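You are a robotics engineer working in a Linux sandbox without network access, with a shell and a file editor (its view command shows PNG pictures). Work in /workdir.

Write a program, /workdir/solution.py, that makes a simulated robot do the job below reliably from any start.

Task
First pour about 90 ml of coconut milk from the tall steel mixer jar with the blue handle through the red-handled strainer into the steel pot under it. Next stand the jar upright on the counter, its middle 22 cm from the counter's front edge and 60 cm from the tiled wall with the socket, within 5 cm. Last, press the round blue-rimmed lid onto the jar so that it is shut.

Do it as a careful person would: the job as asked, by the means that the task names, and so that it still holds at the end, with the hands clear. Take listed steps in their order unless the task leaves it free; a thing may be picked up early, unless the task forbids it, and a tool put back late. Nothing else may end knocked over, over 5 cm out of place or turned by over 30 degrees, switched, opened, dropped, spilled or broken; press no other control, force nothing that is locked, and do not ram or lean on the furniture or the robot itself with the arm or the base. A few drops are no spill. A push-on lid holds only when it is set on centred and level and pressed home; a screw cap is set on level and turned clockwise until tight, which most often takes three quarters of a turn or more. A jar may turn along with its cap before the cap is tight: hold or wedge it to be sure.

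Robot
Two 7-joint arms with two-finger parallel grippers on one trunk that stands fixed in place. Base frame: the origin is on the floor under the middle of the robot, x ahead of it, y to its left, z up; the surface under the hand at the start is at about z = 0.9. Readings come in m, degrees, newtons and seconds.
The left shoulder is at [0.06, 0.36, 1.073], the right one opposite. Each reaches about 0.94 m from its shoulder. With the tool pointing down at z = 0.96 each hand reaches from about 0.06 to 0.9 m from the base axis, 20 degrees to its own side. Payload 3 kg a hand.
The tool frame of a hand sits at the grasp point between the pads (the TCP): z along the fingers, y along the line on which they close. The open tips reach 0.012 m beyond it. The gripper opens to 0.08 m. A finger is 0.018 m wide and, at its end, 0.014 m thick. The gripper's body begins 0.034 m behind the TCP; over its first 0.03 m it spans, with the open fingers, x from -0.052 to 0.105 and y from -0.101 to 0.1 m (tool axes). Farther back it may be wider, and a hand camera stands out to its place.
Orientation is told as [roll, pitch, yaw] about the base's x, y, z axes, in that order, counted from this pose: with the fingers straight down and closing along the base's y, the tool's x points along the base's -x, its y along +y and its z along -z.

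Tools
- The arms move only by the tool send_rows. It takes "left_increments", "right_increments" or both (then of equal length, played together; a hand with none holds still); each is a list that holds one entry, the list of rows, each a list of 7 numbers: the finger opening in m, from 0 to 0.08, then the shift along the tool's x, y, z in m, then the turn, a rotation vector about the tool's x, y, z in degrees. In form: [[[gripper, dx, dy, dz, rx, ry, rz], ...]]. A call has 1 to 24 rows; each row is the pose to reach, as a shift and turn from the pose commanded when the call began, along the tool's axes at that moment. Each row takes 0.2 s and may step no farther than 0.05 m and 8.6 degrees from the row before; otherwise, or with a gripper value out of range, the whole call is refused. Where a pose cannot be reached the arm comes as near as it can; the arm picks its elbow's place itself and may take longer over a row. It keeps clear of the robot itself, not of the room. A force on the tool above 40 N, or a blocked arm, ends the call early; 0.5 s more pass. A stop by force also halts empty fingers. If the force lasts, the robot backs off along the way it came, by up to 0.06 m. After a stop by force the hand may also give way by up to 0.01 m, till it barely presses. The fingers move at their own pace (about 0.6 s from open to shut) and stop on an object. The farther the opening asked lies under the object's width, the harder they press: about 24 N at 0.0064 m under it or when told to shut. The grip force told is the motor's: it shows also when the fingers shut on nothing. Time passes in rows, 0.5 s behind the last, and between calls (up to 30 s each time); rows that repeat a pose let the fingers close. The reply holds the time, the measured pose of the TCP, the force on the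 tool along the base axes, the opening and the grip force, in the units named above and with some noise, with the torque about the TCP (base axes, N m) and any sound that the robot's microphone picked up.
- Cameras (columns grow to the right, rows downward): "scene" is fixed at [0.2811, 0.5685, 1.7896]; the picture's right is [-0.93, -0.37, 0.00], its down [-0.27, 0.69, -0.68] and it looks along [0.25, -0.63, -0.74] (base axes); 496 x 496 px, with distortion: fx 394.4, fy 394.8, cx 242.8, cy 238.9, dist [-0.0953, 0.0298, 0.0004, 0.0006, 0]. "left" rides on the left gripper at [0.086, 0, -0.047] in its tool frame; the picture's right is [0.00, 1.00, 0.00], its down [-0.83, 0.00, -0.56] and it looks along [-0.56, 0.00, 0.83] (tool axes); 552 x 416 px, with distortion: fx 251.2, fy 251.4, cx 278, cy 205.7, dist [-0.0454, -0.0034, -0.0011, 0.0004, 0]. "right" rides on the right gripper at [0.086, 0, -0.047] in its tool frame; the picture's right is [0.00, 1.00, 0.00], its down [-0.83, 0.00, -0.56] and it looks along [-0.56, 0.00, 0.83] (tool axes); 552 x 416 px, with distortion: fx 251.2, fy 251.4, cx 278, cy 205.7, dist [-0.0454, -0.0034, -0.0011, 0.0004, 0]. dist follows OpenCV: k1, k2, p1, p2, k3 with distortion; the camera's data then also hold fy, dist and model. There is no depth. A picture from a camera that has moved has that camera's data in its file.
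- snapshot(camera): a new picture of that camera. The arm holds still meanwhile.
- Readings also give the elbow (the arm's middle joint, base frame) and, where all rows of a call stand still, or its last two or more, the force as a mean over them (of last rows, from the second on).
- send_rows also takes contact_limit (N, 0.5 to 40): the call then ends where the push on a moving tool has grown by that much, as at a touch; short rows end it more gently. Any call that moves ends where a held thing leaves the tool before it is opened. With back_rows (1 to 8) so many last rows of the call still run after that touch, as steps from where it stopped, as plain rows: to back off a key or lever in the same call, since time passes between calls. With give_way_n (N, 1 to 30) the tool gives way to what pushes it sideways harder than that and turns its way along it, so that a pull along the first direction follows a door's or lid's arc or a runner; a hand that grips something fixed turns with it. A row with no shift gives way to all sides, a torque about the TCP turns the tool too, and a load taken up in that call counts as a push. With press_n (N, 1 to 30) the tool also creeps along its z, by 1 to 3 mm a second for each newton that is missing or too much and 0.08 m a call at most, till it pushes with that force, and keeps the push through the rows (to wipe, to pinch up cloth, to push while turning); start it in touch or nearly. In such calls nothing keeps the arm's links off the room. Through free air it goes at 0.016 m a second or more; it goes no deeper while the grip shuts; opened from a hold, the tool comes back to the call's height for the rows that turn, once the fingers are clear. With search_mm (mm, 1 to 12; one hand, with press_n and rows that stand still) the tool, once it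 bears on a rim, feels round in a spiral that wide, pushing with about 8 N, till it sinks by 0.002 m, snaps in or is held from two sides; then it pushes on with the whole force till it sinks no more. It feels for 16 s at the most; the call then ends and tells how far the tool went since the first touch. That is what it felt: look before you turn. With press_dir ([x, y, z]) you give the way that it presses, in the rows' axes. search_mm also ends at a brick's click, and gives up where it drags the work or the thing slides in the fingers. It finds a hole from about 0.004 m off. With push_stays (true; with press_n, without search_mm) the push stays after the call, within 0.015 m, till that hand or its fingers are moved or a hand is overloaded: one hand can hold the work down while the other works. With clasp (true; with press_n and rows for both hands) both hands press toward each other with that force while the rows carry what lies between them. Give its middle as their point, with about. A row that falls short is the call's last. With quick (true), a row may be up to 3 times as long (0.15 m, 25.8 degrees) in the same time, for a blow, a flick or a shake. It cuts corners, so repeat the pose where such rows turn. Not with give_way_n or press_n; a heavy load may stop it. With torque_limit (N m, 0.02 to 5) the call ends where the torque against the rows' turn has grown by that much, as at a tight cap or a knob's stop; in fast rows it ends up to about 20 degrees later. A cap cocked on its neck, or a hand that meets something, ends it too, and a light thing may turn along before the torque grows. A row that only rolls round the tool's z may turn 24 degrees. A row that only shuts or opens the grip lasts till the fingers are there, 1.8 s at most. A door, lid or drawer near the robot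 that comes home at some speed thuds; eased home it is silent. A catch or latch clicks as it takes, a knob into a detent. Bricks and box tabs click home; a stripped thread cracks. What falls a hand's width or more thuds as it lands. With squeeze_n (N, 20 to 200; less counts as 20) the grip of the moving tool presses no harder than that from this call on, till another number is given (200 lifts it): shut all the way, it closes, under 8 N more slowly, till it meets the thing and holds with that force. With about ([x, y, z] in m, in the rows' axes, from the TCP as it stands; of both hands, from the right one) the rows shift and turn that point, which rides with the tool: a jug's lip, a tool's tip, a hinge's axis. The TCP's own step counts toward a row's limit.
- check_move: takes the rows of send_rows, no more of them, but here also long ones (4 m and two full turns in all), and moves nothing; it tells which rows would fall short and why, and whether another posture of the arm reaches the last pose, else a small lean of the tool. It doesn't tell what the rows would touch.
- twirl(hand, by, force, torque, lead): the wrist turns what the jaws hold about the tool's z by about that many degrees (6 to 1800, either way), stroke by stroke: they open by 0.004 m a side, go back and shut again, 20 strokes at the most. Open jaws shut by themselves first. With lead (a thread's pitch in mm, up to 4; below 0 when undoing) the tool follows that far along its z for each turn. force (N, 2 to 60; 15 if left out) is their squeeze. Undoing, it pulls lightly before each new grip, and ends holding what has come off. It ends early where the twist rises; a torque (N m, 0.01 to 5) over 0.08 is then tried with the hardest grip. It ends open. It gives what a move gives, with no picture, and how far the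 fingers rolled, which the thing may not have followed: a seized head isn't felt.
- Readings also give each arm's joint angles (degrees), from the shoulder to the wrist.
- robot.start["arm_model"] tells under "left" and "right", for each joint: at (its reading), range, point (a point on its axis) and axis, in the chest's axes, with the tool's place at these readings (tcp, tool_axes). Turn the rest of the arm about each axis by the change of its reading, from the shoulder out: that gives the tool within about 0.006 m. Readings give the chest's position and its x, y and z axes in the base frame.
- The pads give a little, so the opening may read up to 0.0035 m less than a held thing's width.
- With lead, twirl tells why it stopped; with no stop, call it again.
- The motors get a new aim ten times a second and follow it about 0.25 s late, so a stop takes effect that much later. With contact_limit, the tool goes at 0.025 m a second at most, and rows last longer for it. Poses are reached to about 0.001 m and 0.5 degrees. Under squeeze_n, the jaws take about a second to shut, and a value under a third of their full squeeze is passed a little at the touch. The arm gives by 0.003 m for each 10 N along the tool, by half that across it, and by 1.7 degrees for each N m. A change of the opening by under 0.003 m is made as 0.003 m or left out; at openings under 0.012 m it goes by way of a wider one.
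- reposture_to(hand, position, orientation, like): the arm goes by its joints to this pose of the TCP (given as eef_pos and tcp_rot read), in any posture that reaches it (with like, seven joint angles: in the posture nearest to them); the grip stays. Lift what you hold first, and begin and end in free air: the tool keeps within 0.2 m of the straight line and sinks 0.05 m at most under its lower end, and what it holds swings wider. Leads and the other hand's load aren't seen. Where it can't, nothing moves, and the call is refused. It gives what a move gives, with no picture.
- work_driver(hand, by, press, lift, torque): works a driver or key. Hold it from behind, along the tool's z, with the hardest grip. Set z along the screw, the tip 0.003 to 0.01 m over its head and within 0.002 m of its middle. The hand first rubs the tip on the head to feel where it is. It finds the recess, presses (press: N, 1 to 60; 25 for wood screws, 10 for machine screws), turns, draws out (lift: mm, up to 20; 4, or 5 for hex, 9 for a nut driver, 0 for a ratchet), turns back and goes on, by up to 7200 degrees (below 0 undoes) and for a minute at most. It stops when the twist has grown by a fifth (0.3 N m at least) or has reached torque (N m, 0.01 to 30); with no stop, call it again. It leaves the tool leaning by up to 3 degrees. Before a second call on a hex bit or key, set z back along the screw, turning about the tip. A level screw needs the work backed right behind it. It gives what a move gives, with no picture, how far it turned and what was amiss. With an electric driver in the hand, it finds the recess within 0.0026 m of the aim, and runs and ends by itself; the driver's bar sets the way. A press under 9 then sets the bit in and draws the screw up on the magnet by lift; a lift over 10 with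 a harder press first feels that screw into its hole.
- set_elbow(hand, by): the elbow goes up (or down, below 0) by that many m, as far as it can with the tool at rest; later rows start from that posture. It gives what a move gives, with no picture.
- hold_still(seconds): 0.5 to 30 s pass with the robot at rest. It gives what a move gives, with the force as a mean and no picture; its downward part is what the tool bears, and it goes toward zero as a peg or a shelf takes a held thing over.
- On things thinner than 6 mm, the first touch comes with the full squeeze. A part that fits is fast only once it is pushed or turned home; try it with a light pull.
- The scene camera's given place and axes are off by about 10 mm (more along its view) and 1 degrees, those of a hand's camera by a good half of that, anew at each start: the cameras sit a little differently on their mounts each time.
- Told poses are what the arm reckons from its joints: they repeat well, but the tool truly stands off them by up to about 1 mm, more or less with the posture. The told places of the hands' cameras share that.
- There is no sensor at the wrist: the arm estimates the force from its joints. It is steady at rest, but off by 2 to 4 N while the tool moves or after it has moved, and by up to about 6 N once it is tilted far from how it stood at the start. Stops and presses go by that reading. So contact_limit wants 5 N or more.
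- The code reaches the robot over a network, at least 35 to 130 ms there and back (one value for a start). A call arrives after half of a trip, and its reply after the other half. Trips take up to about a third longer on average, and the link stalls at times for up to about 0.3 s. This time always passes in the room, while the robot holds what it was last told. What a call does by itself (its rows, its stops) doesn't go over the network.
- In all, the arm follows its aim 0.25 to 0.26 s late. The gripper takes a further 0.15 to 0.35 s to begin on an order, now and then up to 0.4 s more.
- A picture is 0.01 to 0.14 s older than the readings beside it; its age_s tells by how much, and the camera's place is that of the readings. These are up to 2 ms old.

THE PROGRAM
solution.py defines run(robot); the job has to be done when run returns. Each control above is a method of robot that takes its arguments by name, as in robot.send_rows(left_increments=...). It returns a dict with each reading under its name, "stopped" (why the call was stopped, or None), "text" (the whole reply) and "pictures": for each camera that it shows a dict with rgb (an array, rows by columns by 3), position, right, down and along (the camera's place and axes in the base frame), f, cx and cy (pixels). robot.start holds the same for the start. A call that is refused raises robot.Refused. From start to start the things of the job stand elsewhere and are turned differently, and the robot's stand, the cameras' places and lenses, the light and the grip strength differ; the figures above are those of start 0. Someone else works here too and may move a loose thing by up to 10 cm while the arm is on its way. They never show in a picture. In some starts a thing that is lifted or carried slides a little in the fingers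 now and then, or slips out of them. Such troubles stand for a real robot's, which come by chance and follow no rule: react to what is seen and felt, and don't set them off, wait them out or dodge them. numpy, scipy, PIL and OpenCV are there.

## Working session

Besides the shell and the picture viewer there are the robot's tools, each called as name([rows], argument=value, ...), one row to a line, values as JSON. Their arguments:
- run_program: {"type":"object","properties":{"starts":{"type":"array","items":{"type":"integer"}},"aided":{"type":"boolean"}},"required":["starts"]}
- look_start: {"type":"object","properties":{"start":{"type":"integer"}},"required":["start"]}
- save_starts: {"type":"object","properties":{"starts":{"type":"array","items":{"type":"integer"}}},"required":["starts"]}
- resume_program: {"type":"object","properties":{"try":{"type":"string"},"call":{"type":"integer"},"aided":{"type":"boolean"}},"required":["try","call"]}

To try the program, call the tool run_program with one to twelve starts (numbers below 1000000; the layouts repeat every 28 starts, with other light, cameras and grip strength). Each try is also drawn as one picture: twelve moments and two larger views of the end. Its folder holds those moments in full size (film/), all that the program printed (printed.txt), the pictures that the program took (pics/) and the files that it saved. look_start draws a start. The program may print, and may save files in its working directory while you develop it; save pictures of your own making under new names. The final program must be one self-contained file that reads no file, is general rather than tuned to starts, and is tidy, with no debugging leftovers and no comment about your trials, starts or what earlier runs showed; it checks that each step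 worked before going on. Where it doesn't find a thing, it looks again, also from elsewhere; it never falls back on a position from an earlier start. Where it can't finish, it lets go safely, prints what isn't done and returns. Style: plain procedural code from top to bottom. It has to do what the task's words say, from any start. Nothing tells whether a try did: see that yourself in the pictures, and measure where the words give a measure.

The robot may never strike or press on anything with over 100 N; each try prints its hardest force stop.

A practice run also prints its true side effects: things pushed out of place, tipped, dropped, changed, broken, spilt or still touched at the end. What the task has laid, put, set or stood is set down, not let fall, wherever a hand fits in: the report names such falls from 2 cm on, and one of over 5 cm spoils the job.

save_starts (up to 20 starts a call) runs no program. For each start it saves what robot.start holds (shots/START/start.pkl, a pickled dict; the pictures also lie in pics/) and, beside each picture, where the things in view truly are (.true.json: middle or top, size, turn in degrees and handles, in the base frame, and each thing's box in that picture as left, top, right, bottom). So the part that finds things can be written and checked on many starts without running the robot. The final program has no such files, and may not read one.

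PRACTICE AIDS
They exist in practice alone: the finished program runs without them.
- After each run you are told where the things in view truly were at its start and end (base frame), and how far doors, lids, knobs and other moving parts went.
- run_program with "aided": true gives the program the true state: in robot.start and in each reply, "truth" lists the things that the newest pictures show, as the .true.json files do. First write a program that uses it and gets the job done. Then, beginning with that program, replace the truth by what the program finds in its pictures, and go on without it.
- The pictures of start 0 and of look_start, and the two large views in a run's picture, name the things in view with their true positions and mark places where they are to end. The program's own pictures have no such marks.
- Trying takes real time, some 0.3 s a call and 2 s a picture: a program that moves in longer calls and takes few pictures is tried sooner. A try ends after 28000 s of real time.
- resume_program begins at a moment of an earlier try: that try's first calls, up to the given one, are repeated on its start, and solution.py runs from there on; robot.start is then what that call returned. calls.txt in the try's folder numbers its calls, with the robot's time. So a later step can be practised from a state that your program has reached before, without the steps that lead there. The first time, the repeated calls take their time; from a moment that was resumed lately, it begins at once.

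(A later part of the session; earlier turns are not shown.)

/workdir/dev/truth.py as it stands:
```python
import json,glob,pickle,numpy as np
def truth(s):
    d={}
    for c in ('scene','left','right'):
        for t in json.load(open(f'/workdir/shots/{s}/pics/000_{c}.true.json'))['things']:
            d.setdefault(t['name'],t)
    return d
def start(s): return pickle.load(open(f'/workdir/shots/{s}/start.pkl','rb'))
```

View /workdir/dev/scenes0.png

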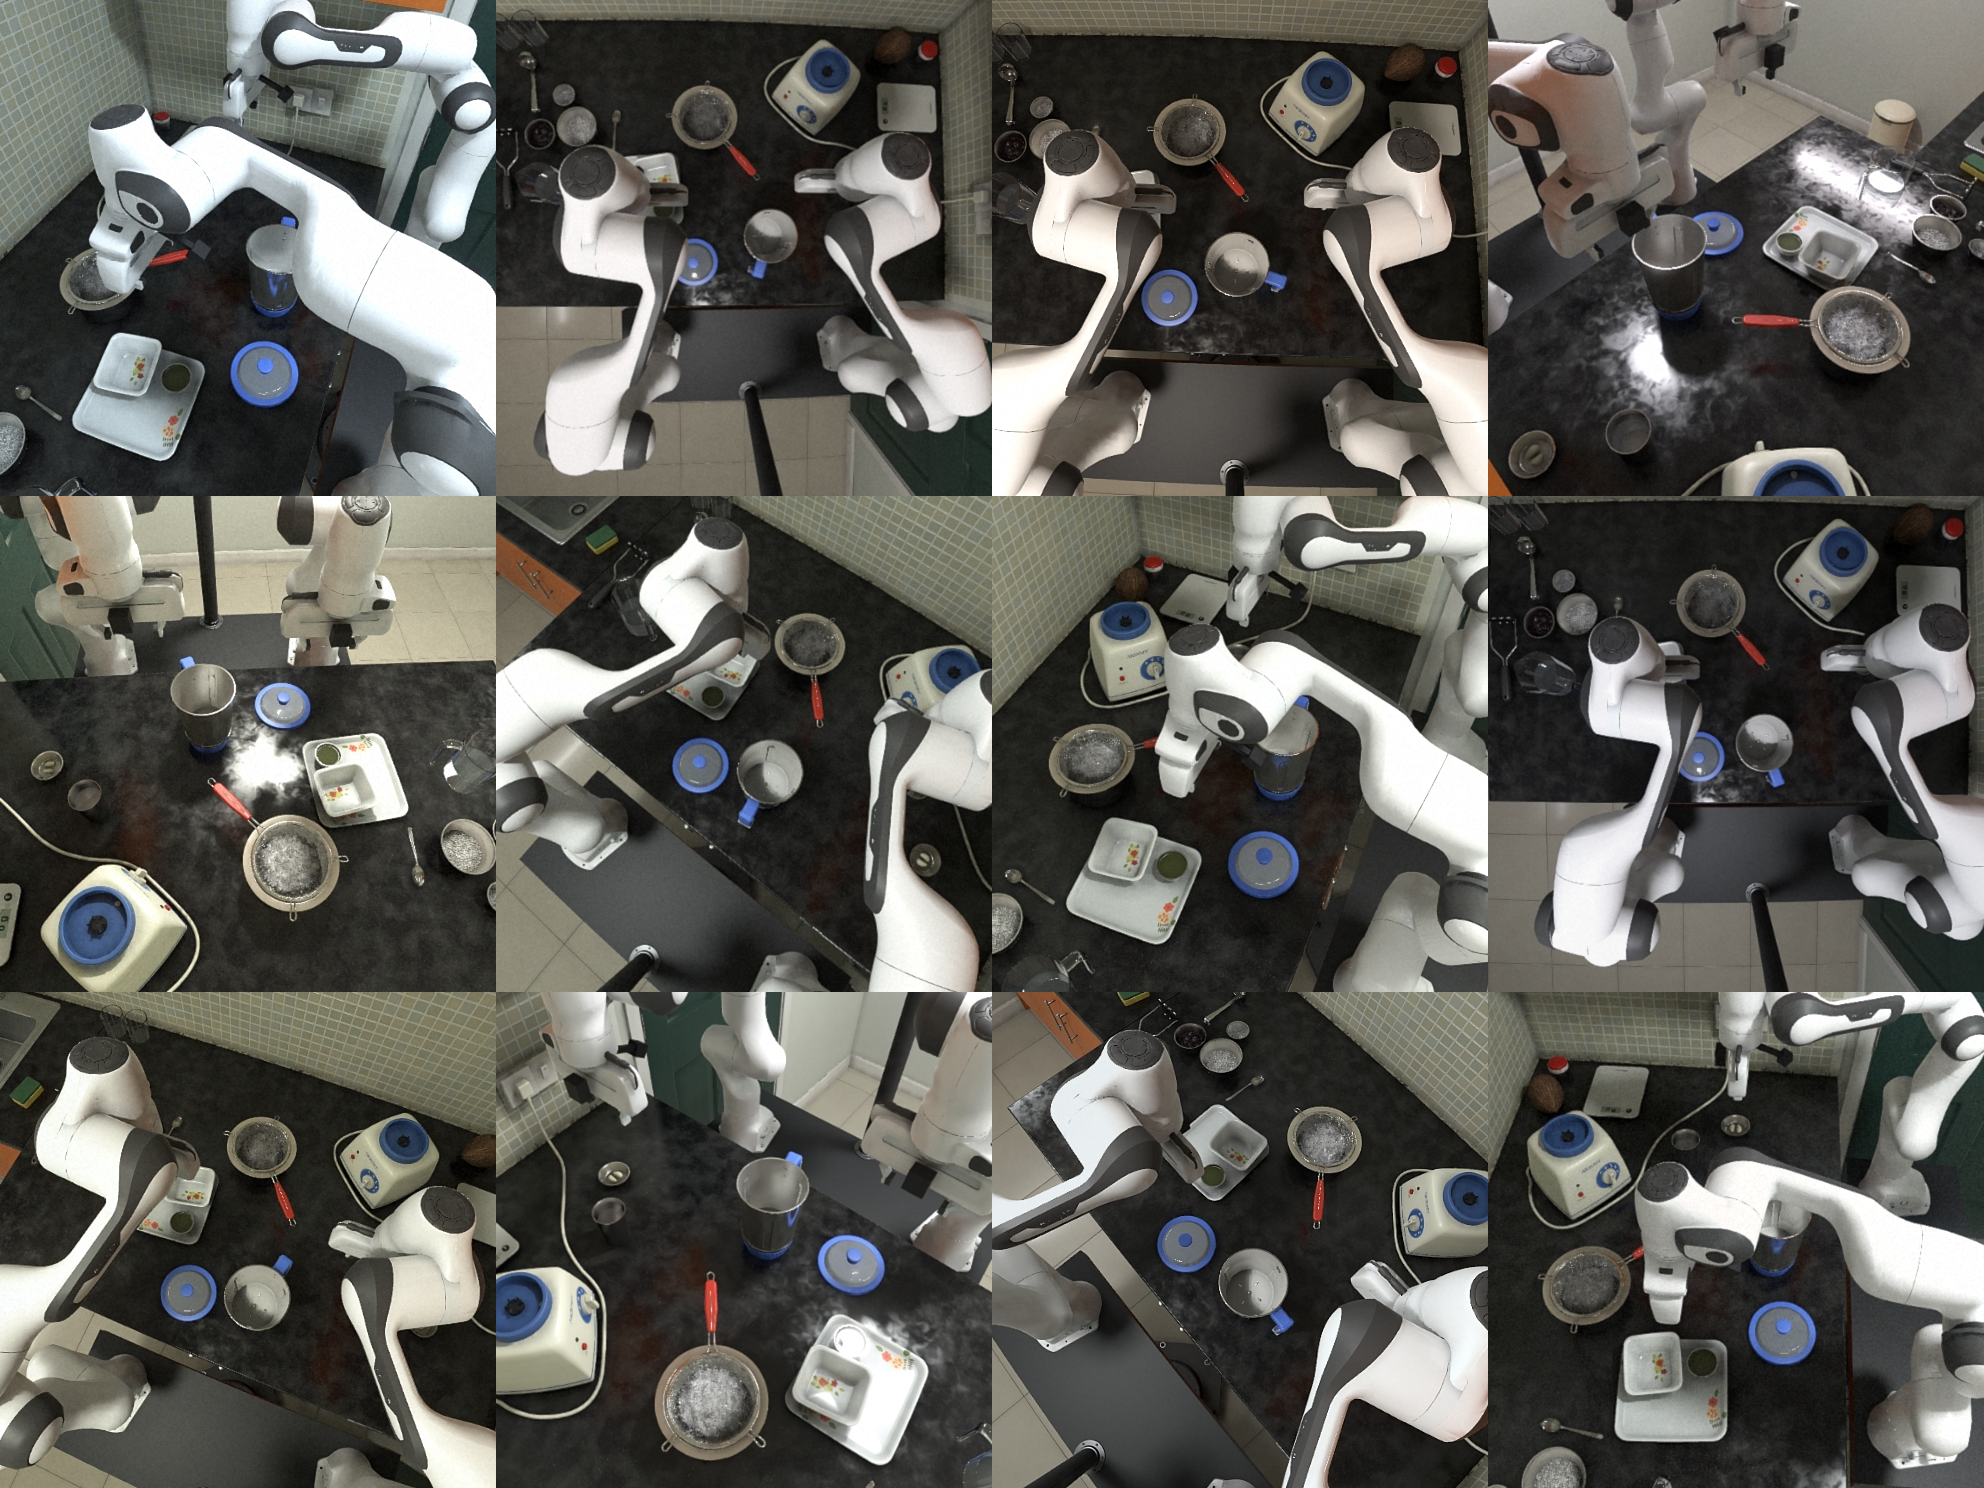

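View /workdir/dev/scenes1.png

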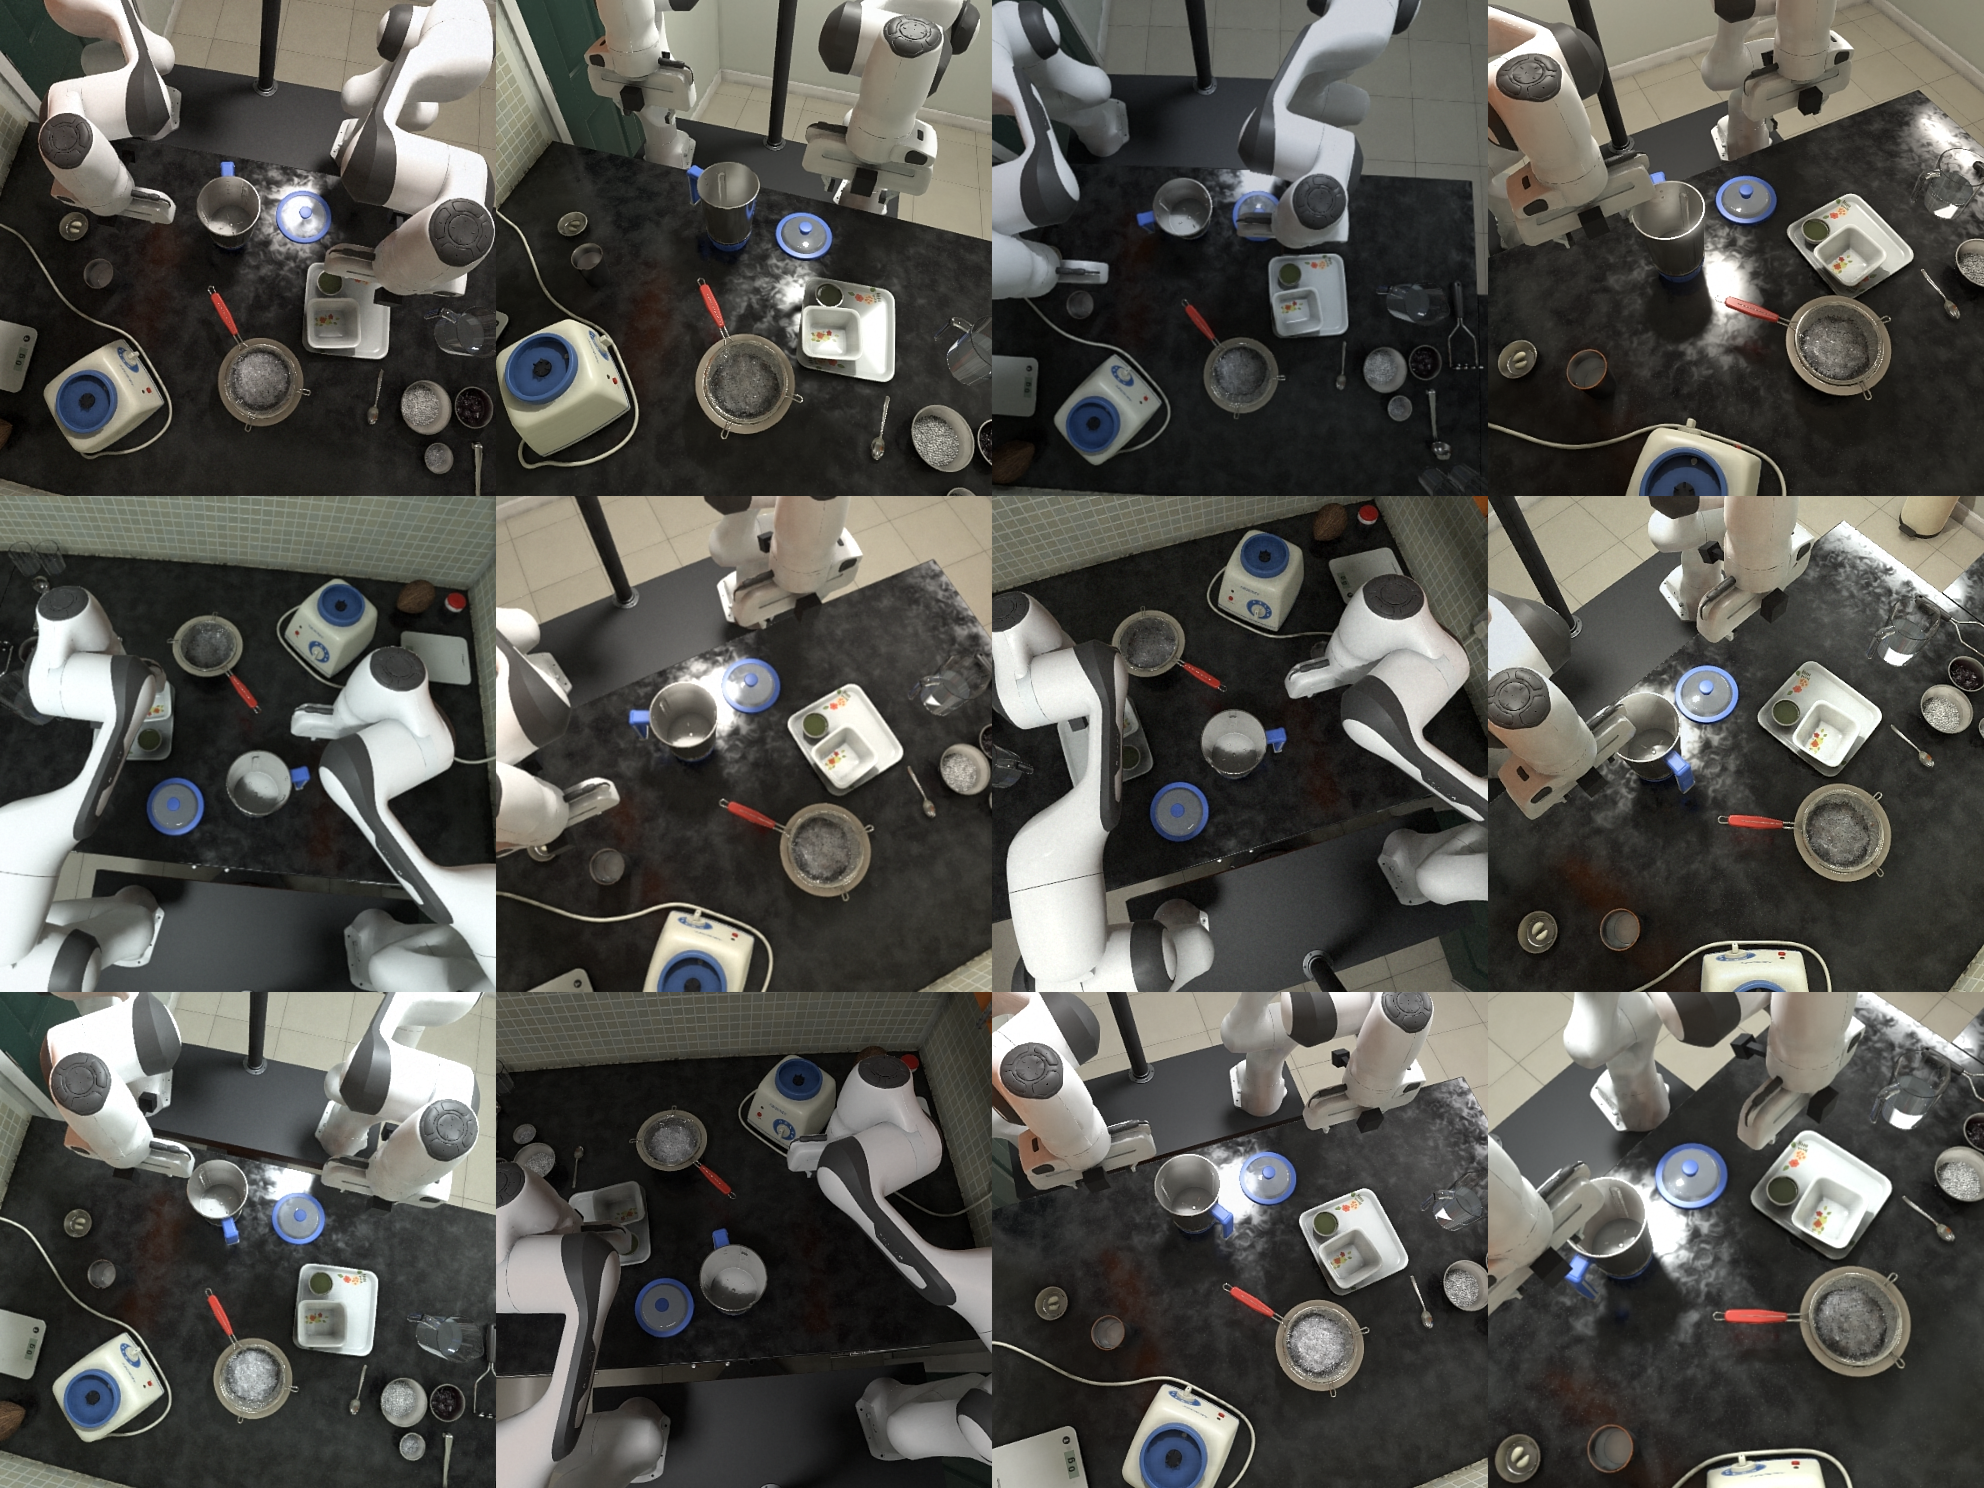

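```bash
cd /workdir/dev; python3 -c "
from truth import *
from PIL import Image
im=Image.open('/workdir/start0/pics/000_scene.png').crop((230,200,496,330)).resize((1330,650),Image.LANCZOS); im.save('z0.png')
W=Image.new('RGB',(1600,1200))
for i,s in enumerate([0,2,3,4,9,13,19,22,23,17,21,12]):
    t=[t for t in json.load(open(f'/workdir/shots/{s}/pics/000_scene.true.json'))['things'] if t['name']=='mixer jar'][0]
    b=t['box']; cx=(b[0]+b[2])//2; cy=(b[1]+b[3])//2
    W.paste(Image.fromarray(start(s)['pictures']['scene']['rgb']).crop((cx-65,cy-65,cx+65,cy+65)).resize((400,400),Image.BICUBIC),(400*(i%4),400*(i//4)))
W.save('z1.png')
"
```

```text
(no output)
```

View /workdir/dev/z0.png

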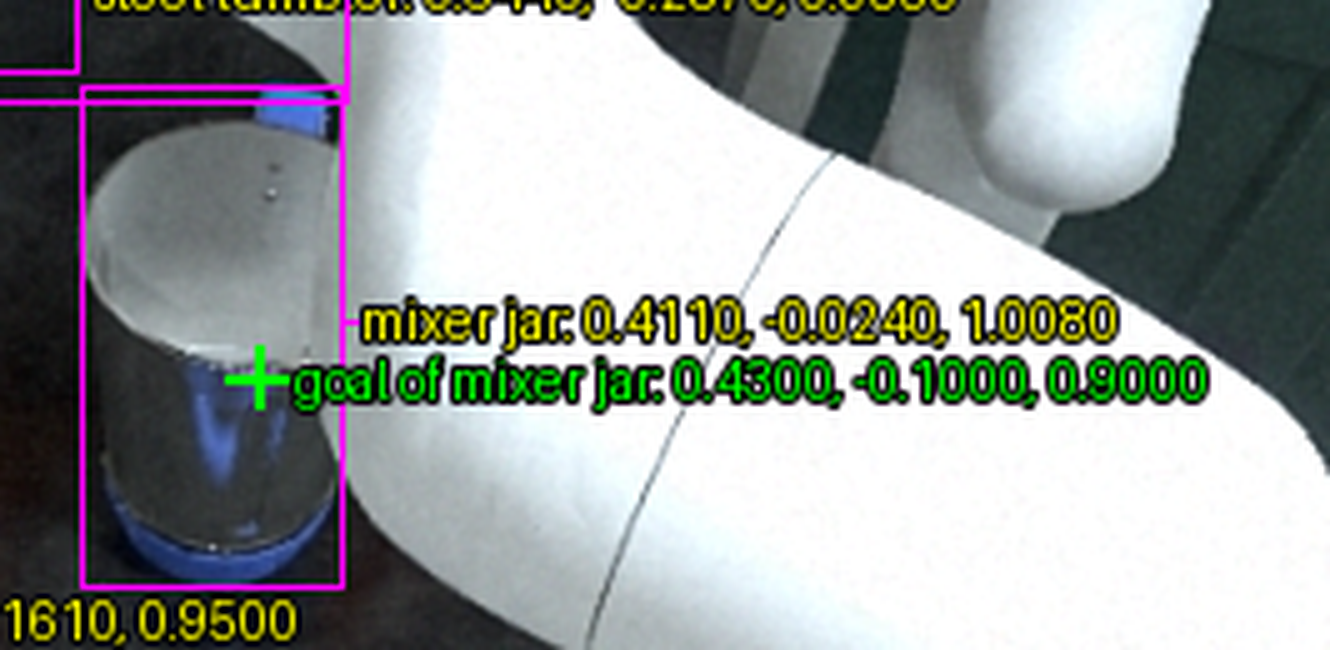

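View /workdir/dev/z1.png

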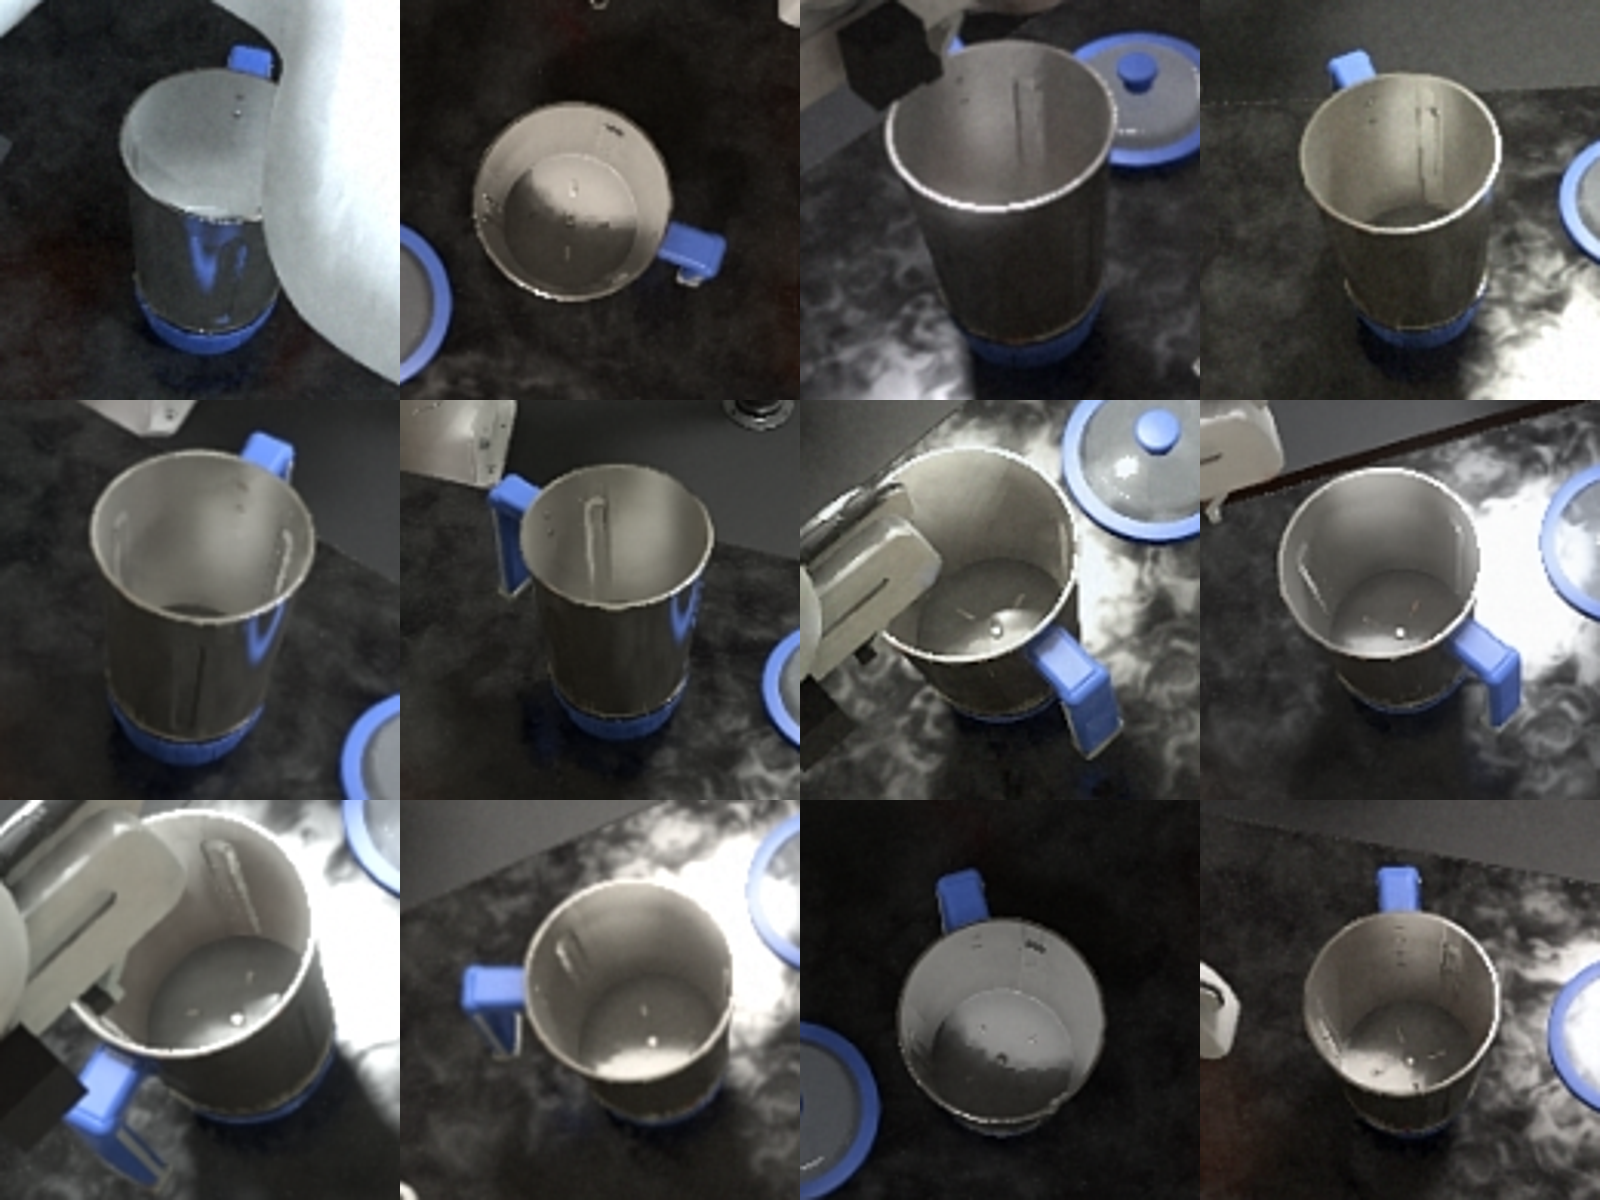

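```bash
cd /workdir; cat > dev/lib0.py <<'E'
import numpy as np, cv2, pickle, time
from scipy.spatial.transform import Rotation as Rot
R0 = np.diag([-1.0, 1.0, -1.0])
CAM_P = np.array([0.086, 0, -0.047])
CAM_R = np.array([[0, 1, 0], [-0.8256, 0, -0.5642], [-0.5642, 0, 0.8256]]).T
S = {}
def unit(v):
    v = np.asarray(v, float); return v / np.linalg.norm(v)
def init(robot):
    S['robot'] = robot; S['r'] = robot.start; S['open'] = {h: robot.start[h + '_opening'] for h in ('left', 'right')}
    S['log'] = []
def note(r):
    if 'left_eef_pos' in r: S['r'] = r
    return r
def pose(hand):
    r = S['r']
    return np.array(r[hand + '_eef_pos']), Rot.from_euler('xyz', r[hand + '_tcp_rot'], degrees=True).as_matrix() @ R0
def rpy(R): return Rot.from_matrix(R @ R0).as_euler('xyz', degrees=True).tolist()
def rows_to(hand, p, R, opening, step=0.04, turn=7.0):
    p0, Rc = pose(hand)
    d = Rc.T @ (np.asarray(p) - p0); w = Rot.from_matrix(Rc.T @ R).as_rotvec(degrees=True)
    n = int(max(1, np.ceil(np.linalg.norm(d) / step), np.ceil(np.linalg.norm(w) / turn)))
    return [[opening, *(d * k / n).tolist(), *(w * k / n).tolist()] for k in range(1, n + 1)]
def move(hand, p, R=None, opening=None, step=0.04, turn=7.0, **kw):
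    if R is None: R = pose(hand)[1]
    if opening is not None: S['open'][hand] = opening
    for _ in range(10):
        rows = rows_to(hand, p, R, S['open'][hand], step, turn)
        r = note(S['robot'].send_rows(**{hand + '_increments': [rows[:24]]}, **kw))
        if r['stopped']: print('stopped', r['stopped']); break
        if len(rows) <= 24: break
    return r
def grip(hand, opening, n=5, **kw):
    S['open'][hand] = opening
    return note(S['robot'].send_rows(**{hand + '_increments': [[[opening, 0, 0, 0, 0, 0, 0]] * n]}, **kw))
def repost(hand, p, R, like=None):
    kw = {} if like is None else {'like': list(map(float, like))}
    return note(S['robot'].reposture_to(hand=hand, position=list(map(float, p)), orientation=rpy(R), **kw))
def cam_pose(eye, target, right):
    z = unit(np.array(target) - np.array(eye)); x = np.array(right, float); x = unit(x - z * (x @ z))
    R = np.array([x, np.cross(z, x), z]).T @ CAM_R.T
    return np.array(eye) - R @ CAM_P, R
def snap(cam, tag=''):
    r = note(S['robot'].snapshot(camera=cam))
    S['log'].append((tag, r))
    return r['pictures'][cam]
def save():
    pickle.dump(S['log'], open('log.pkl', 'wb'))
def show(hand, tag=''):
    r = S['r']
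    print(tag, 't', r['t'], *[(k, r[hand + '_' + k]) for k in ('eef_pos', 'tcp_rot', 'contact_force', 'wrist_torque', 'opening', 'finger_force', 'joint angles')])
E
cat > dev/e1.py <<'E'
def run(robot):
    init(robot)
    print([k for k in robot.start])
    J = np.array([0.408, 0.003, 0.9])
    move('left', [0.45, 0.45, 1.35])
    snap('scene','scene')
    def view(hand, eye, target, right, tag):
        p, R = cam_pose(eye, target, right)
        r = move(hand, p, R)
        show(hand, tag)
        snap(hand, tag)
        return r
    r = view('right', J + [0, 0, 0.45], J, [0, 1, 0], 'top45')
    print(r['text']); print(list(r), list(r.get('pictures', {})))
    view('right', J + [0, 0, 0.38], J, [0, 1, 0], 'top38')
    view('right', J + [-0.06, -0.1, 0.40], J + [0, 0, 0.15], [0, 1, 0], 'obl')
    view('right', [0.40, -0.45, 1.35], [0.40, -0.5, 0.9], [0, 1, 0], 'wall')
    view('left', [0.36, 0.25, 1.25], [0.36, 0.2, 0.9], [0, 1, 0], 'lid')
    view('left', [0.7, 0.16, 1.3], [0.81, 0.16, 1.0], [0, 1, 0], 'pot')
    view('left', [0.45, 0.45, 1.35], [0.6, 0.45, 0.9], [0, 1, 0], 'away')
    view('right', [0.45, -0.25, 1.35], [0.5, -0.25, 0.9], [0, 1, 0], 'away')
    view('right', [0.55, -0.2, 1.25], J + [0, -0.05, 0.12], [0, 1, 0], 'side')
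    print(robot.check_move(right_increments=[[[0.08, 0, 0, 0.1, 0, 0, 0], [0.08, -0.9, 0, 0.1, 0, 0, 0]]]))
    save()
E
cat dev/lib0.py dev/e1.py > solution.py
```

```text
(no output)
```

run_program(starts=[0], aided=true)

```text
start 0: the program ran to its end; ended at 21 s after 21 calls; force stops 0; side effects: none; picture: runs/003_start0/film.png
truly, at the start (base frame, m): mixer jar middle [0.411, -0.024, 1.008], turned -84.0 degrees; steel pot middle [0.813, 0.161, 0.95], turned -90.0 degrees; black granite counter top [0.7, 0.1, 0.9], turned -90.0 degrees; square bowl middle [0.641, 0.317, 0.932], turned -79.0 degrees; strainer middle [0.747, 0.106, 0.976], turned -139.0 degrees; chilli paste bowl middle [0.535, 0.297, 0.918], turned -90.0 degrees; steel tumbler middle [0.644, -0.287, 0.953], turned -90.0 degrees; square plate middle [0.596, 0.356, 0.908], turned -85.0 degrees; coconut pulp middle [0.811, 0.16, 0.967]; mixer jar lid middle [0.36, 0.2, 0.925], turned -90.0 degrees; mixer speed dial middle [0.824, -0.156, 0.989], turned to -0.0 degrees (shut 0.0, open 105.0); mixer coupler middle [0.928, -0.202, 1.084], turned to -0.0 degrees (shut 0.0, open 360.0); peeled garlic clove middle [0.53, -0.431, 0.908]; garlic bowl middle [0.52, -0.43, 0.912], turned -90.0 degrees; peeled garlic clove middle [0.51, -0.428, 0.908]; mixer cord middle [0.797, -0.323, 0.918]
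truly, at the end (base frame, m): mixer jar middle [0.411, -0.024, 1.008], turned -84.0 degrees; steel pot middle [0.813, 0.161, 0.95], turned -90.0 degrees; black granite counter top [0.7, 0.1, 0.9], turned -90.0 degrees; peeled garlic clove middle [0.51, -0.428, 0.908]; garlic bowl middle [0.52, -0.43, 0.912], turned -90.0 degrees; peeled garlic clove middle [0.53, -0.431, 0.908]; steel tumbler middle [0.644, -0.287, 0.953], turned -90.0 degrees; mixer plug middle [0.56, -0.673, 1.11], turned 180.0 degrees; measuring jug middle [0.6, 0.635, 0.972], turned -110.0 degrees; square bowl middle [0.641, 0.317, 0.932], turned -79.0 degrees; chilli paste bowl middle [0.535, 0.297, 0.918], turned -90.0 degrees; square plate middle [0.596, 0.356, 0.908], turned -85.0 degrees
truly, parts that move: mixer speed dial turns from 0 (shut) to 105 (open) degrees: -0 at the start, -0 to -0 on the way, -0 at the end; mixer coupler turns from 0 (shut) to 360 (open) degrees: -0 at the start, -0 to -0 on the way, -0 at the end; socket switch turns from -8 (shut) to 8 (open) degrees: 8 at the start, 8 to 8 on the way, 8 at the end
 0.08) ('finger_force', 0.1) ('joint angles', [4.3, -11.6, -2.3, 103.6, 2.0, 119.1, 1.5])
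{'stopped': None, 'text': 'right hand would fall short: row 2 (row 2: the arm is stretched; short by 0.477 m and 0.0 degrees; no clear posture reaches the last pose from here)', 'right hand would fall short': 'row 2 (row 2: the arm is stretched; short by 0.477 m and 0.0 degrees; no clear posture reaches the last pose from here)', 'truth': [{'name': 'mixer jar', 'centre': [0.411, -0.024, 1.008], 'size': [0.194, 0.14, 0.215], 'yaw': -84.0, 'tilt': 0, 'foot_top_z': [0.9, 1.115], 'handles': [[0.419, -0.11, 1.039]]}, {'name': 'steel pot', 'centre': [0.813, 0.161, 0.95], 'size': [0.2, 0.2, 0.1], 'yaw': -90.0, 'tilt': 0, 'foot_top_z': [0.9, 1.0]}, {'name': 'black granite counter', 'top': [0.7, 0.1, 0.9], 'size': [1.52, 0.9], 'yaw': -90.0}, {'name': 'peeled garlic clove', 'centre': [0.51, -0.428, 0.908], 'corners': [[0.516, -0.44, 0.907], [0.514, -0.416, 0.909], [0.503, -0.42, 0.907], [0.508, -0.441, 0.907]], 'top_z': 0.915}, {'name': 'garlic bowl', 'centre': [0.52, -0.43, 0.912], 'size': [0.08, 0.076, 0.023], 'yaw': -90.0, 'tilt': 0, 'foot_top_z': [0.9, 0.923]}, {'name': 'peeled garlic clove', 'centre': [0.53, -0.431, 0.908], 'corners': [[0.534, -0.42, 0.907], [0.526, -0.42, 0.907], [0.524, -0.442, 0.909], [0.534, -0.44, 0.907]], 'top_z': 0.914}, {'name': 'steel tumbler', 'centre': [0.644, -0.287, 0.953], 'size': [0.074, 0.074, 0.105], 'yaw': -90.0, 'tilt': 0, 'foot_top_z': [0.9, 1.005]}, {'name': 'socket switch', 'centre': [0.482, -0.68, 1.109], 'handles': [[0.482, -0.678, 1.097], [0.482, -0.675, 1.121]], 'moves': 'turns', 'axis': [-1.0, 0.0, 0.0], 'pivot': [0.482, -0.684, 1.11], 'now': 8.0, 'shut_open': [-8.0, 8.0]}, {'name': 'mixer plug', 'centre': [0.56, -0.673, 1.11], 'size': [0.036, 0.04, 0.043], 'yaw': 180.0, 'tilt': 90, 'foot_top_z': [1.09, 1.13]}, {'name': 'measuring jug',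 'centre': [0.6, 0.635, 0.972], 'size': [0.173, 0.12, 0.145], 'yaw': -110.0, 'tilt': 0, 'foot_top_z': [0.9, 1.045], 'handles': [[0.573, 0.559, 0.98]]}, {'name': 'square bowl', 'centre': [0.641, 0.317, 0.932], 'size': [0.135, 0.124, 0.057], 'yaw': -79.0, 'tilt': 0, 'foot_top_z': [0.903, 0.96]}, {'name': 'chilli paste bowl', 'centre': [0.535, 0.297, 0.918], 'size': [0.066, 0.063, 0.031], 'yaw': -90.0, 'tilt': 0, 'foot_top_z': [0.903, 0.934]}, {'name': 'square plate', 'centre': [0.596, 0.356, 0.908], 'size': [0.227, 0.239, 0.017], 'yaw': -85.0, 'tilt': 0, 'foot_top_z': [0.9, 0.917]}], 'pictures': {}}
```

```bash
cd /workdir/runs/003_start0; ls -R . | head -60; cat calls.txt; cut -c1-400 printed.txt | head -60
```

```text
.:
calls.txt
film
film.png
log.pkl
pics
printed.txt
solution.py

./film:
00_0s.png
01_0s.png
02_2s.png
03_2s.png
04_9s.png
05_9s.png
06_14s.png
07_14s.png
08_20s.png
09_20s.png
10_21s.png
11_21s.png

./pics:
000_left.json
000_left.png
000_right.json
000_right.png
000_scene.json
000_scene.png
002_scene.json
002_scene.png
004_right.json
004_right.png
006_right.json
006_right.png
008_right.json
008_right.png
011_right.json
011_right.png
013_left.json
013_left.png
016_left.json
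016_left.png
018_left.json
018_left.png
020_right.json
020_right.png
023_right.json
023_right.png
1 2.0 s send_rows
2 2.1 s snapshot
3 4.1 s send_rows
4 4.2 s snapshot
5 5.2 s send_rows
6 5.3 s snapshot
7 6.7 s send_rows
8 6.8 s snapshot
9 9.1 s send_rows
10 9.2 s snapshot
11 11.6 s send_rows
12 11.7 s snapshot
13 14.2 s send_rows
14 14.3 s snapshot
15 17.7 s send_rows
16 17.8 s snapshot
17 18.6 s send_rows
18 18.8 s snapshot
19 20.4 s send_rows
20 20.5 s snapshot
21 20.6 s check_move
['stopped', 'text', 't', 'left_eef_pos', 'left_tcp_rot', 'left_contact_force', 'left_wrist_torque', 'left_opening', 'left_finger_force', 'left_joint angles', 'left_elbow', 'right_eef_pos', 'right_tcp_rot', 'right_contact_force', 'right_wrist_torque', 'right_opening', 'right_finger_force', 'right_joint angles', 'right_elbow', 'chest position', 'chest axes', 'truth', 'pictures', 'arm_model']
top45 t 4.1 ('eef_pos', [0.4521, 0.0027, 1.263]) ('tcp_rot', [-0.3, 34.2, -0.3]) ('contact_force', [0.4, -4.6, -1.2]) ('wrist_torque', [0.39, -0.07, -0.31]) ('opening', 0.08) ('finger_force', 0.0) ('joint angles', [21.3, 17.9, 16.6, 67.0, 18.1, 122.2, 44.7])
t: 4.1
left_eef_pos: [0.4496, 0.45, 1.3502]
left_tcp_rot: [0.0, 0.0, 0.0]
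left_contact_force: [-1.8, 1.0, 0.6]
left_wrist_torque: [-0.19, -0.03, 0.07]
left_opening: 0.08
left_finger_force: 0.0
left_joint angles: [-3.2, -23.1, -7.0, 100.8, -2.8, 102.1, -10.2]
left_elbow: [0.011, 0.3668, 1.3961]
right_eef_pos: [0.4521, 0.0027, 1.263]
right_tcp_rot: [-0.3, 34.2, -0.3]
right_contact_force: [0.4, -4.6, -1.2]
right_wrist_torque: [0.39, -0.07, -0.31]
right_opening: 0.08
right_finger_force: 0.0
right_joint angles: [21.3, 17.9, 16.6, 67.0, 18.1, 122.2, 44.7]
right_elbow: [0.212, -0.275, 1.349]
right joints allow a turn about the tool's z of: [70.0, -260.0]
chest position: [0.0001, -0.0002, 1.0731]
chest axes: [[1.0, 0.0, -0.0002], [0.0, 1.0, 0.0002], [0.0002, -0.0002, 1.0]]
['stopped', 'text', 't', 'left_eef_pos', 'left_tcp_rot', 'left_contact_force', 'left_wrist_torque', 'left_opening', 'left_finger_force', 'left_joint angles', 'left_elbow', 'right_eef_pos', 'right_tcp_rot', 'right_contact_force', 'right_wrist_torque', 'right_opening', 'right_finger_force', 'right_joint angles', 'right_elbow', "right joints allow a turn about the tool's z of", 'chest position', 'che
top38 t 5.2 ('eef_pos', [0.4522, 0.0039, 1.1924]) ('tcp_rot', [0.4, 34.7, 0.2]) ('contact_force', [1.0, -1.4, -1.4]) ('wrist_torque', [0.1, 0.11, -0.06]) ('opening', 0.08) ('finger_force', 0.0) ('joint angles', [20.7, 14.7, 16.2, 81.8, 17.7, 111.4, 39.8])
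obl t 6.7 ('eef_pos', [0.4106, -0.0658, 1.2307]) ('tcp_rot', [21.8, 18.1, 12.7]) ('contact_force', [0.8, -1.8, -0.8]) ('wrist_torque', [0.05, 0.02, -0.01]) ('opening', 0.08) ('finger_force', 0.0) ('joint angles', [15.2, -13.8, 11.4, 111.0, 28.1, 94.5, 16.1])
stopped stopped in row 9 (right hand): the arm was blocked (forearm on something outside); the commanded pose is now the measured one
wall t 9.1 ('eef_pos', [0.4341, -0.3493, 1.2547]) ('tcp_rot', [1.8, 30.8, 1.7]) ('contact_force', [1.0, -2.5, -0.3]) ('wrist_torque', [0.25, 0.11, -0.1]) ('opening', 0.08) ('finger_force', 0.1) ('joint angles', [3.9, -11.2, -2.9, 101.8, 1.3, 120.2, 0.5])
lid t 11.6 ('eef_pos', [0.4047, 0.2371, 1.1635]) ('tcp_rot', [-9.6, 34.1, -5.5]) ('contact_force', [-1.8, -2.3, -1.4]) ('wrist_torque', [0.2, 0.06, -0.13]) ('opening', 0.08) ('finger_force', 0.1) ('joint angles', [5.1, -13.6, 5.7, 118.6, 14.2, 107.9, 8.1])
pot t 14.2 ('eef_pos', [0.6736, 0.1813, 1.2145]) ('tcp_rot', [-2.6, 19.5, -1.3]) ('contact_force', [1.7, -0.4, 1.4]) ('wrist_torque', [-0.09, 0.16, 0.07]) ('opening', 0.08) ('finger_force', 0.0) ('joint angles', [11.2, 45.6, 7.2, 25.8, 3.3, 126.8, 17.8])
away t 17.7 ('eef_pos', [0.5193, 0.4488, 1.2826]) ('tcp_rot', [0.0, 16.1, 0.3]) ('contact_force', [-0.3, -3.5, 0.2]) ('wrist_torque', [0.1, 0.12, 0.12]) ('opening', 0.08) ('finger_force', 0.1) ('joint angles', [-6.9, -3.5, -2.6, 89.1, -2.8, 110.3, -9.7])
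stopped stopped in row 2 (right hand): the arm was blocked; the commanded pose is now the measured one
away t 18.6 ('eef_pos', [0.4345, -0.3488, 1.2549]) ('tcp_rot', [1.8, 30.7, 1.6]) ('contact_force', [1.1, -1.6, -1.3]) ('wrist_torque', [-0.02, 0.07, -0.11]) ('opening', 0.08) ('finger_force', 0.0) ('joint angles', [3.9, -11.1, -2.8, 101.7, 1.3, 120.2, 0.5])
stopped stopped in row 2 (right hand): the arm was blocked (forearm on something outside); the commanded pose is now the measured one
side t 20.4 ('eef_pos', [0.4315, -0.3401, 1.246]) ('tcp_rot', [2.0, 31.1, 1.7]) ('contact_force', [0.7, -1.5, 1.7]) ('wrist_torque', [0.05, -0.09, 0.02]) ('opening', 0.08) ('finger_force', 0.1) ('joint angles', [4.3, -11.6, -2.3, 103.6, 2.0, 119.1, 1.5])
{'stopped': None, 'text': 'right hand would fall short: row 2 (row 2: the arm is stretched; short by 0.477 m and 0.0 degrees; no clear posture reaches the last pose from here)', 'right hand would fall short': 'row 2 (row 2: the arm is stretched; short by 0.477 m and 0.0 degrees; no clear posture reaches the last pose from here)', 'truth': [{'name': 'mixer jar', 'centre': [0.411, -0.024, 1.008], 's
```

View /workdir/runs/003_start0/film.png

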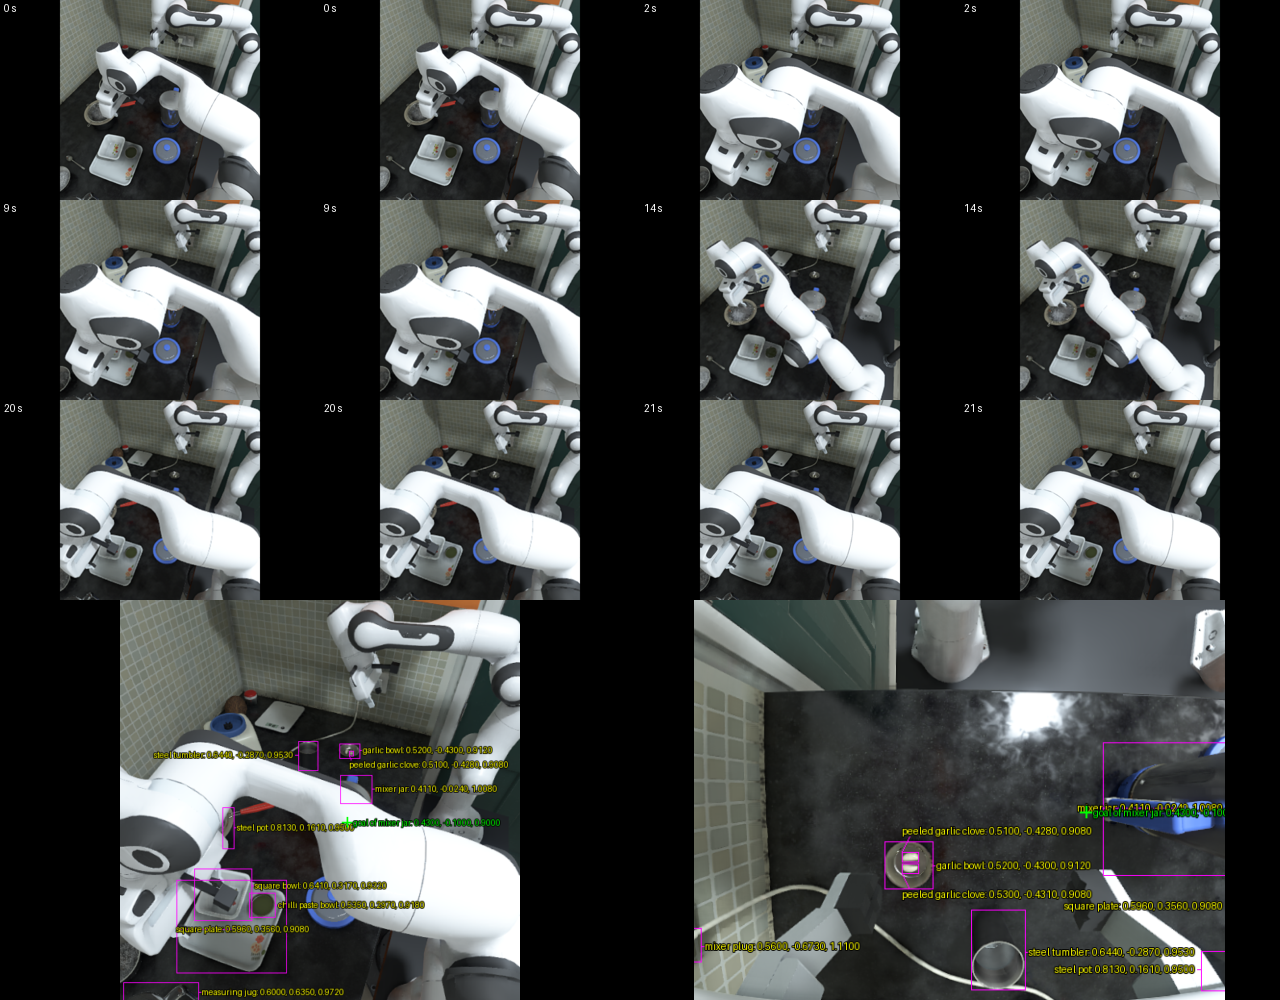

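```bash
cd /workdir; cat > dev/sheet.py <<'E'
import sys,glob
from PIL import Image, ImageDraw
# sheet.py out cols scale files...
out=sys.argv[1]; cols=int(sys.argv[2]); sc=float(sys.argv[3]); fs=sys.argv[4:]
ims=[Image.open(f).convert('RGB') for f in fs]
w=int(max(i.width for i in ims)*sc); h=int(max(i.height for i in ims)*sc)
W=Image.new('RGB',(w*cols,h*((len(ims)+cols-1)//cols)))
d=ImageDraw.Draw(W)
for k,(i,f) in enumerate(zip(ims,fs)):
    W.paste(i.resize((int(i.width*sc),int(i.height*sc)),Image.BICUBIC),(w*(k%cols),h*(k//cols)))
    d.text((w*(k%cols)+3,h*(k//cols)+3),'/'.join(f.split('/')[-3:]).replace('pics/',''),fill=(255,255,0))
W.save(out)
E
cd runs/003_start0/pics; python3 /workdir/dev/sheet.py /workdir/dev/z0.png 2 1.6 004_right.png 006_right.png 008_right.png 011_right.png 013_left.png 016_left.png
```

```text
(no output)
```

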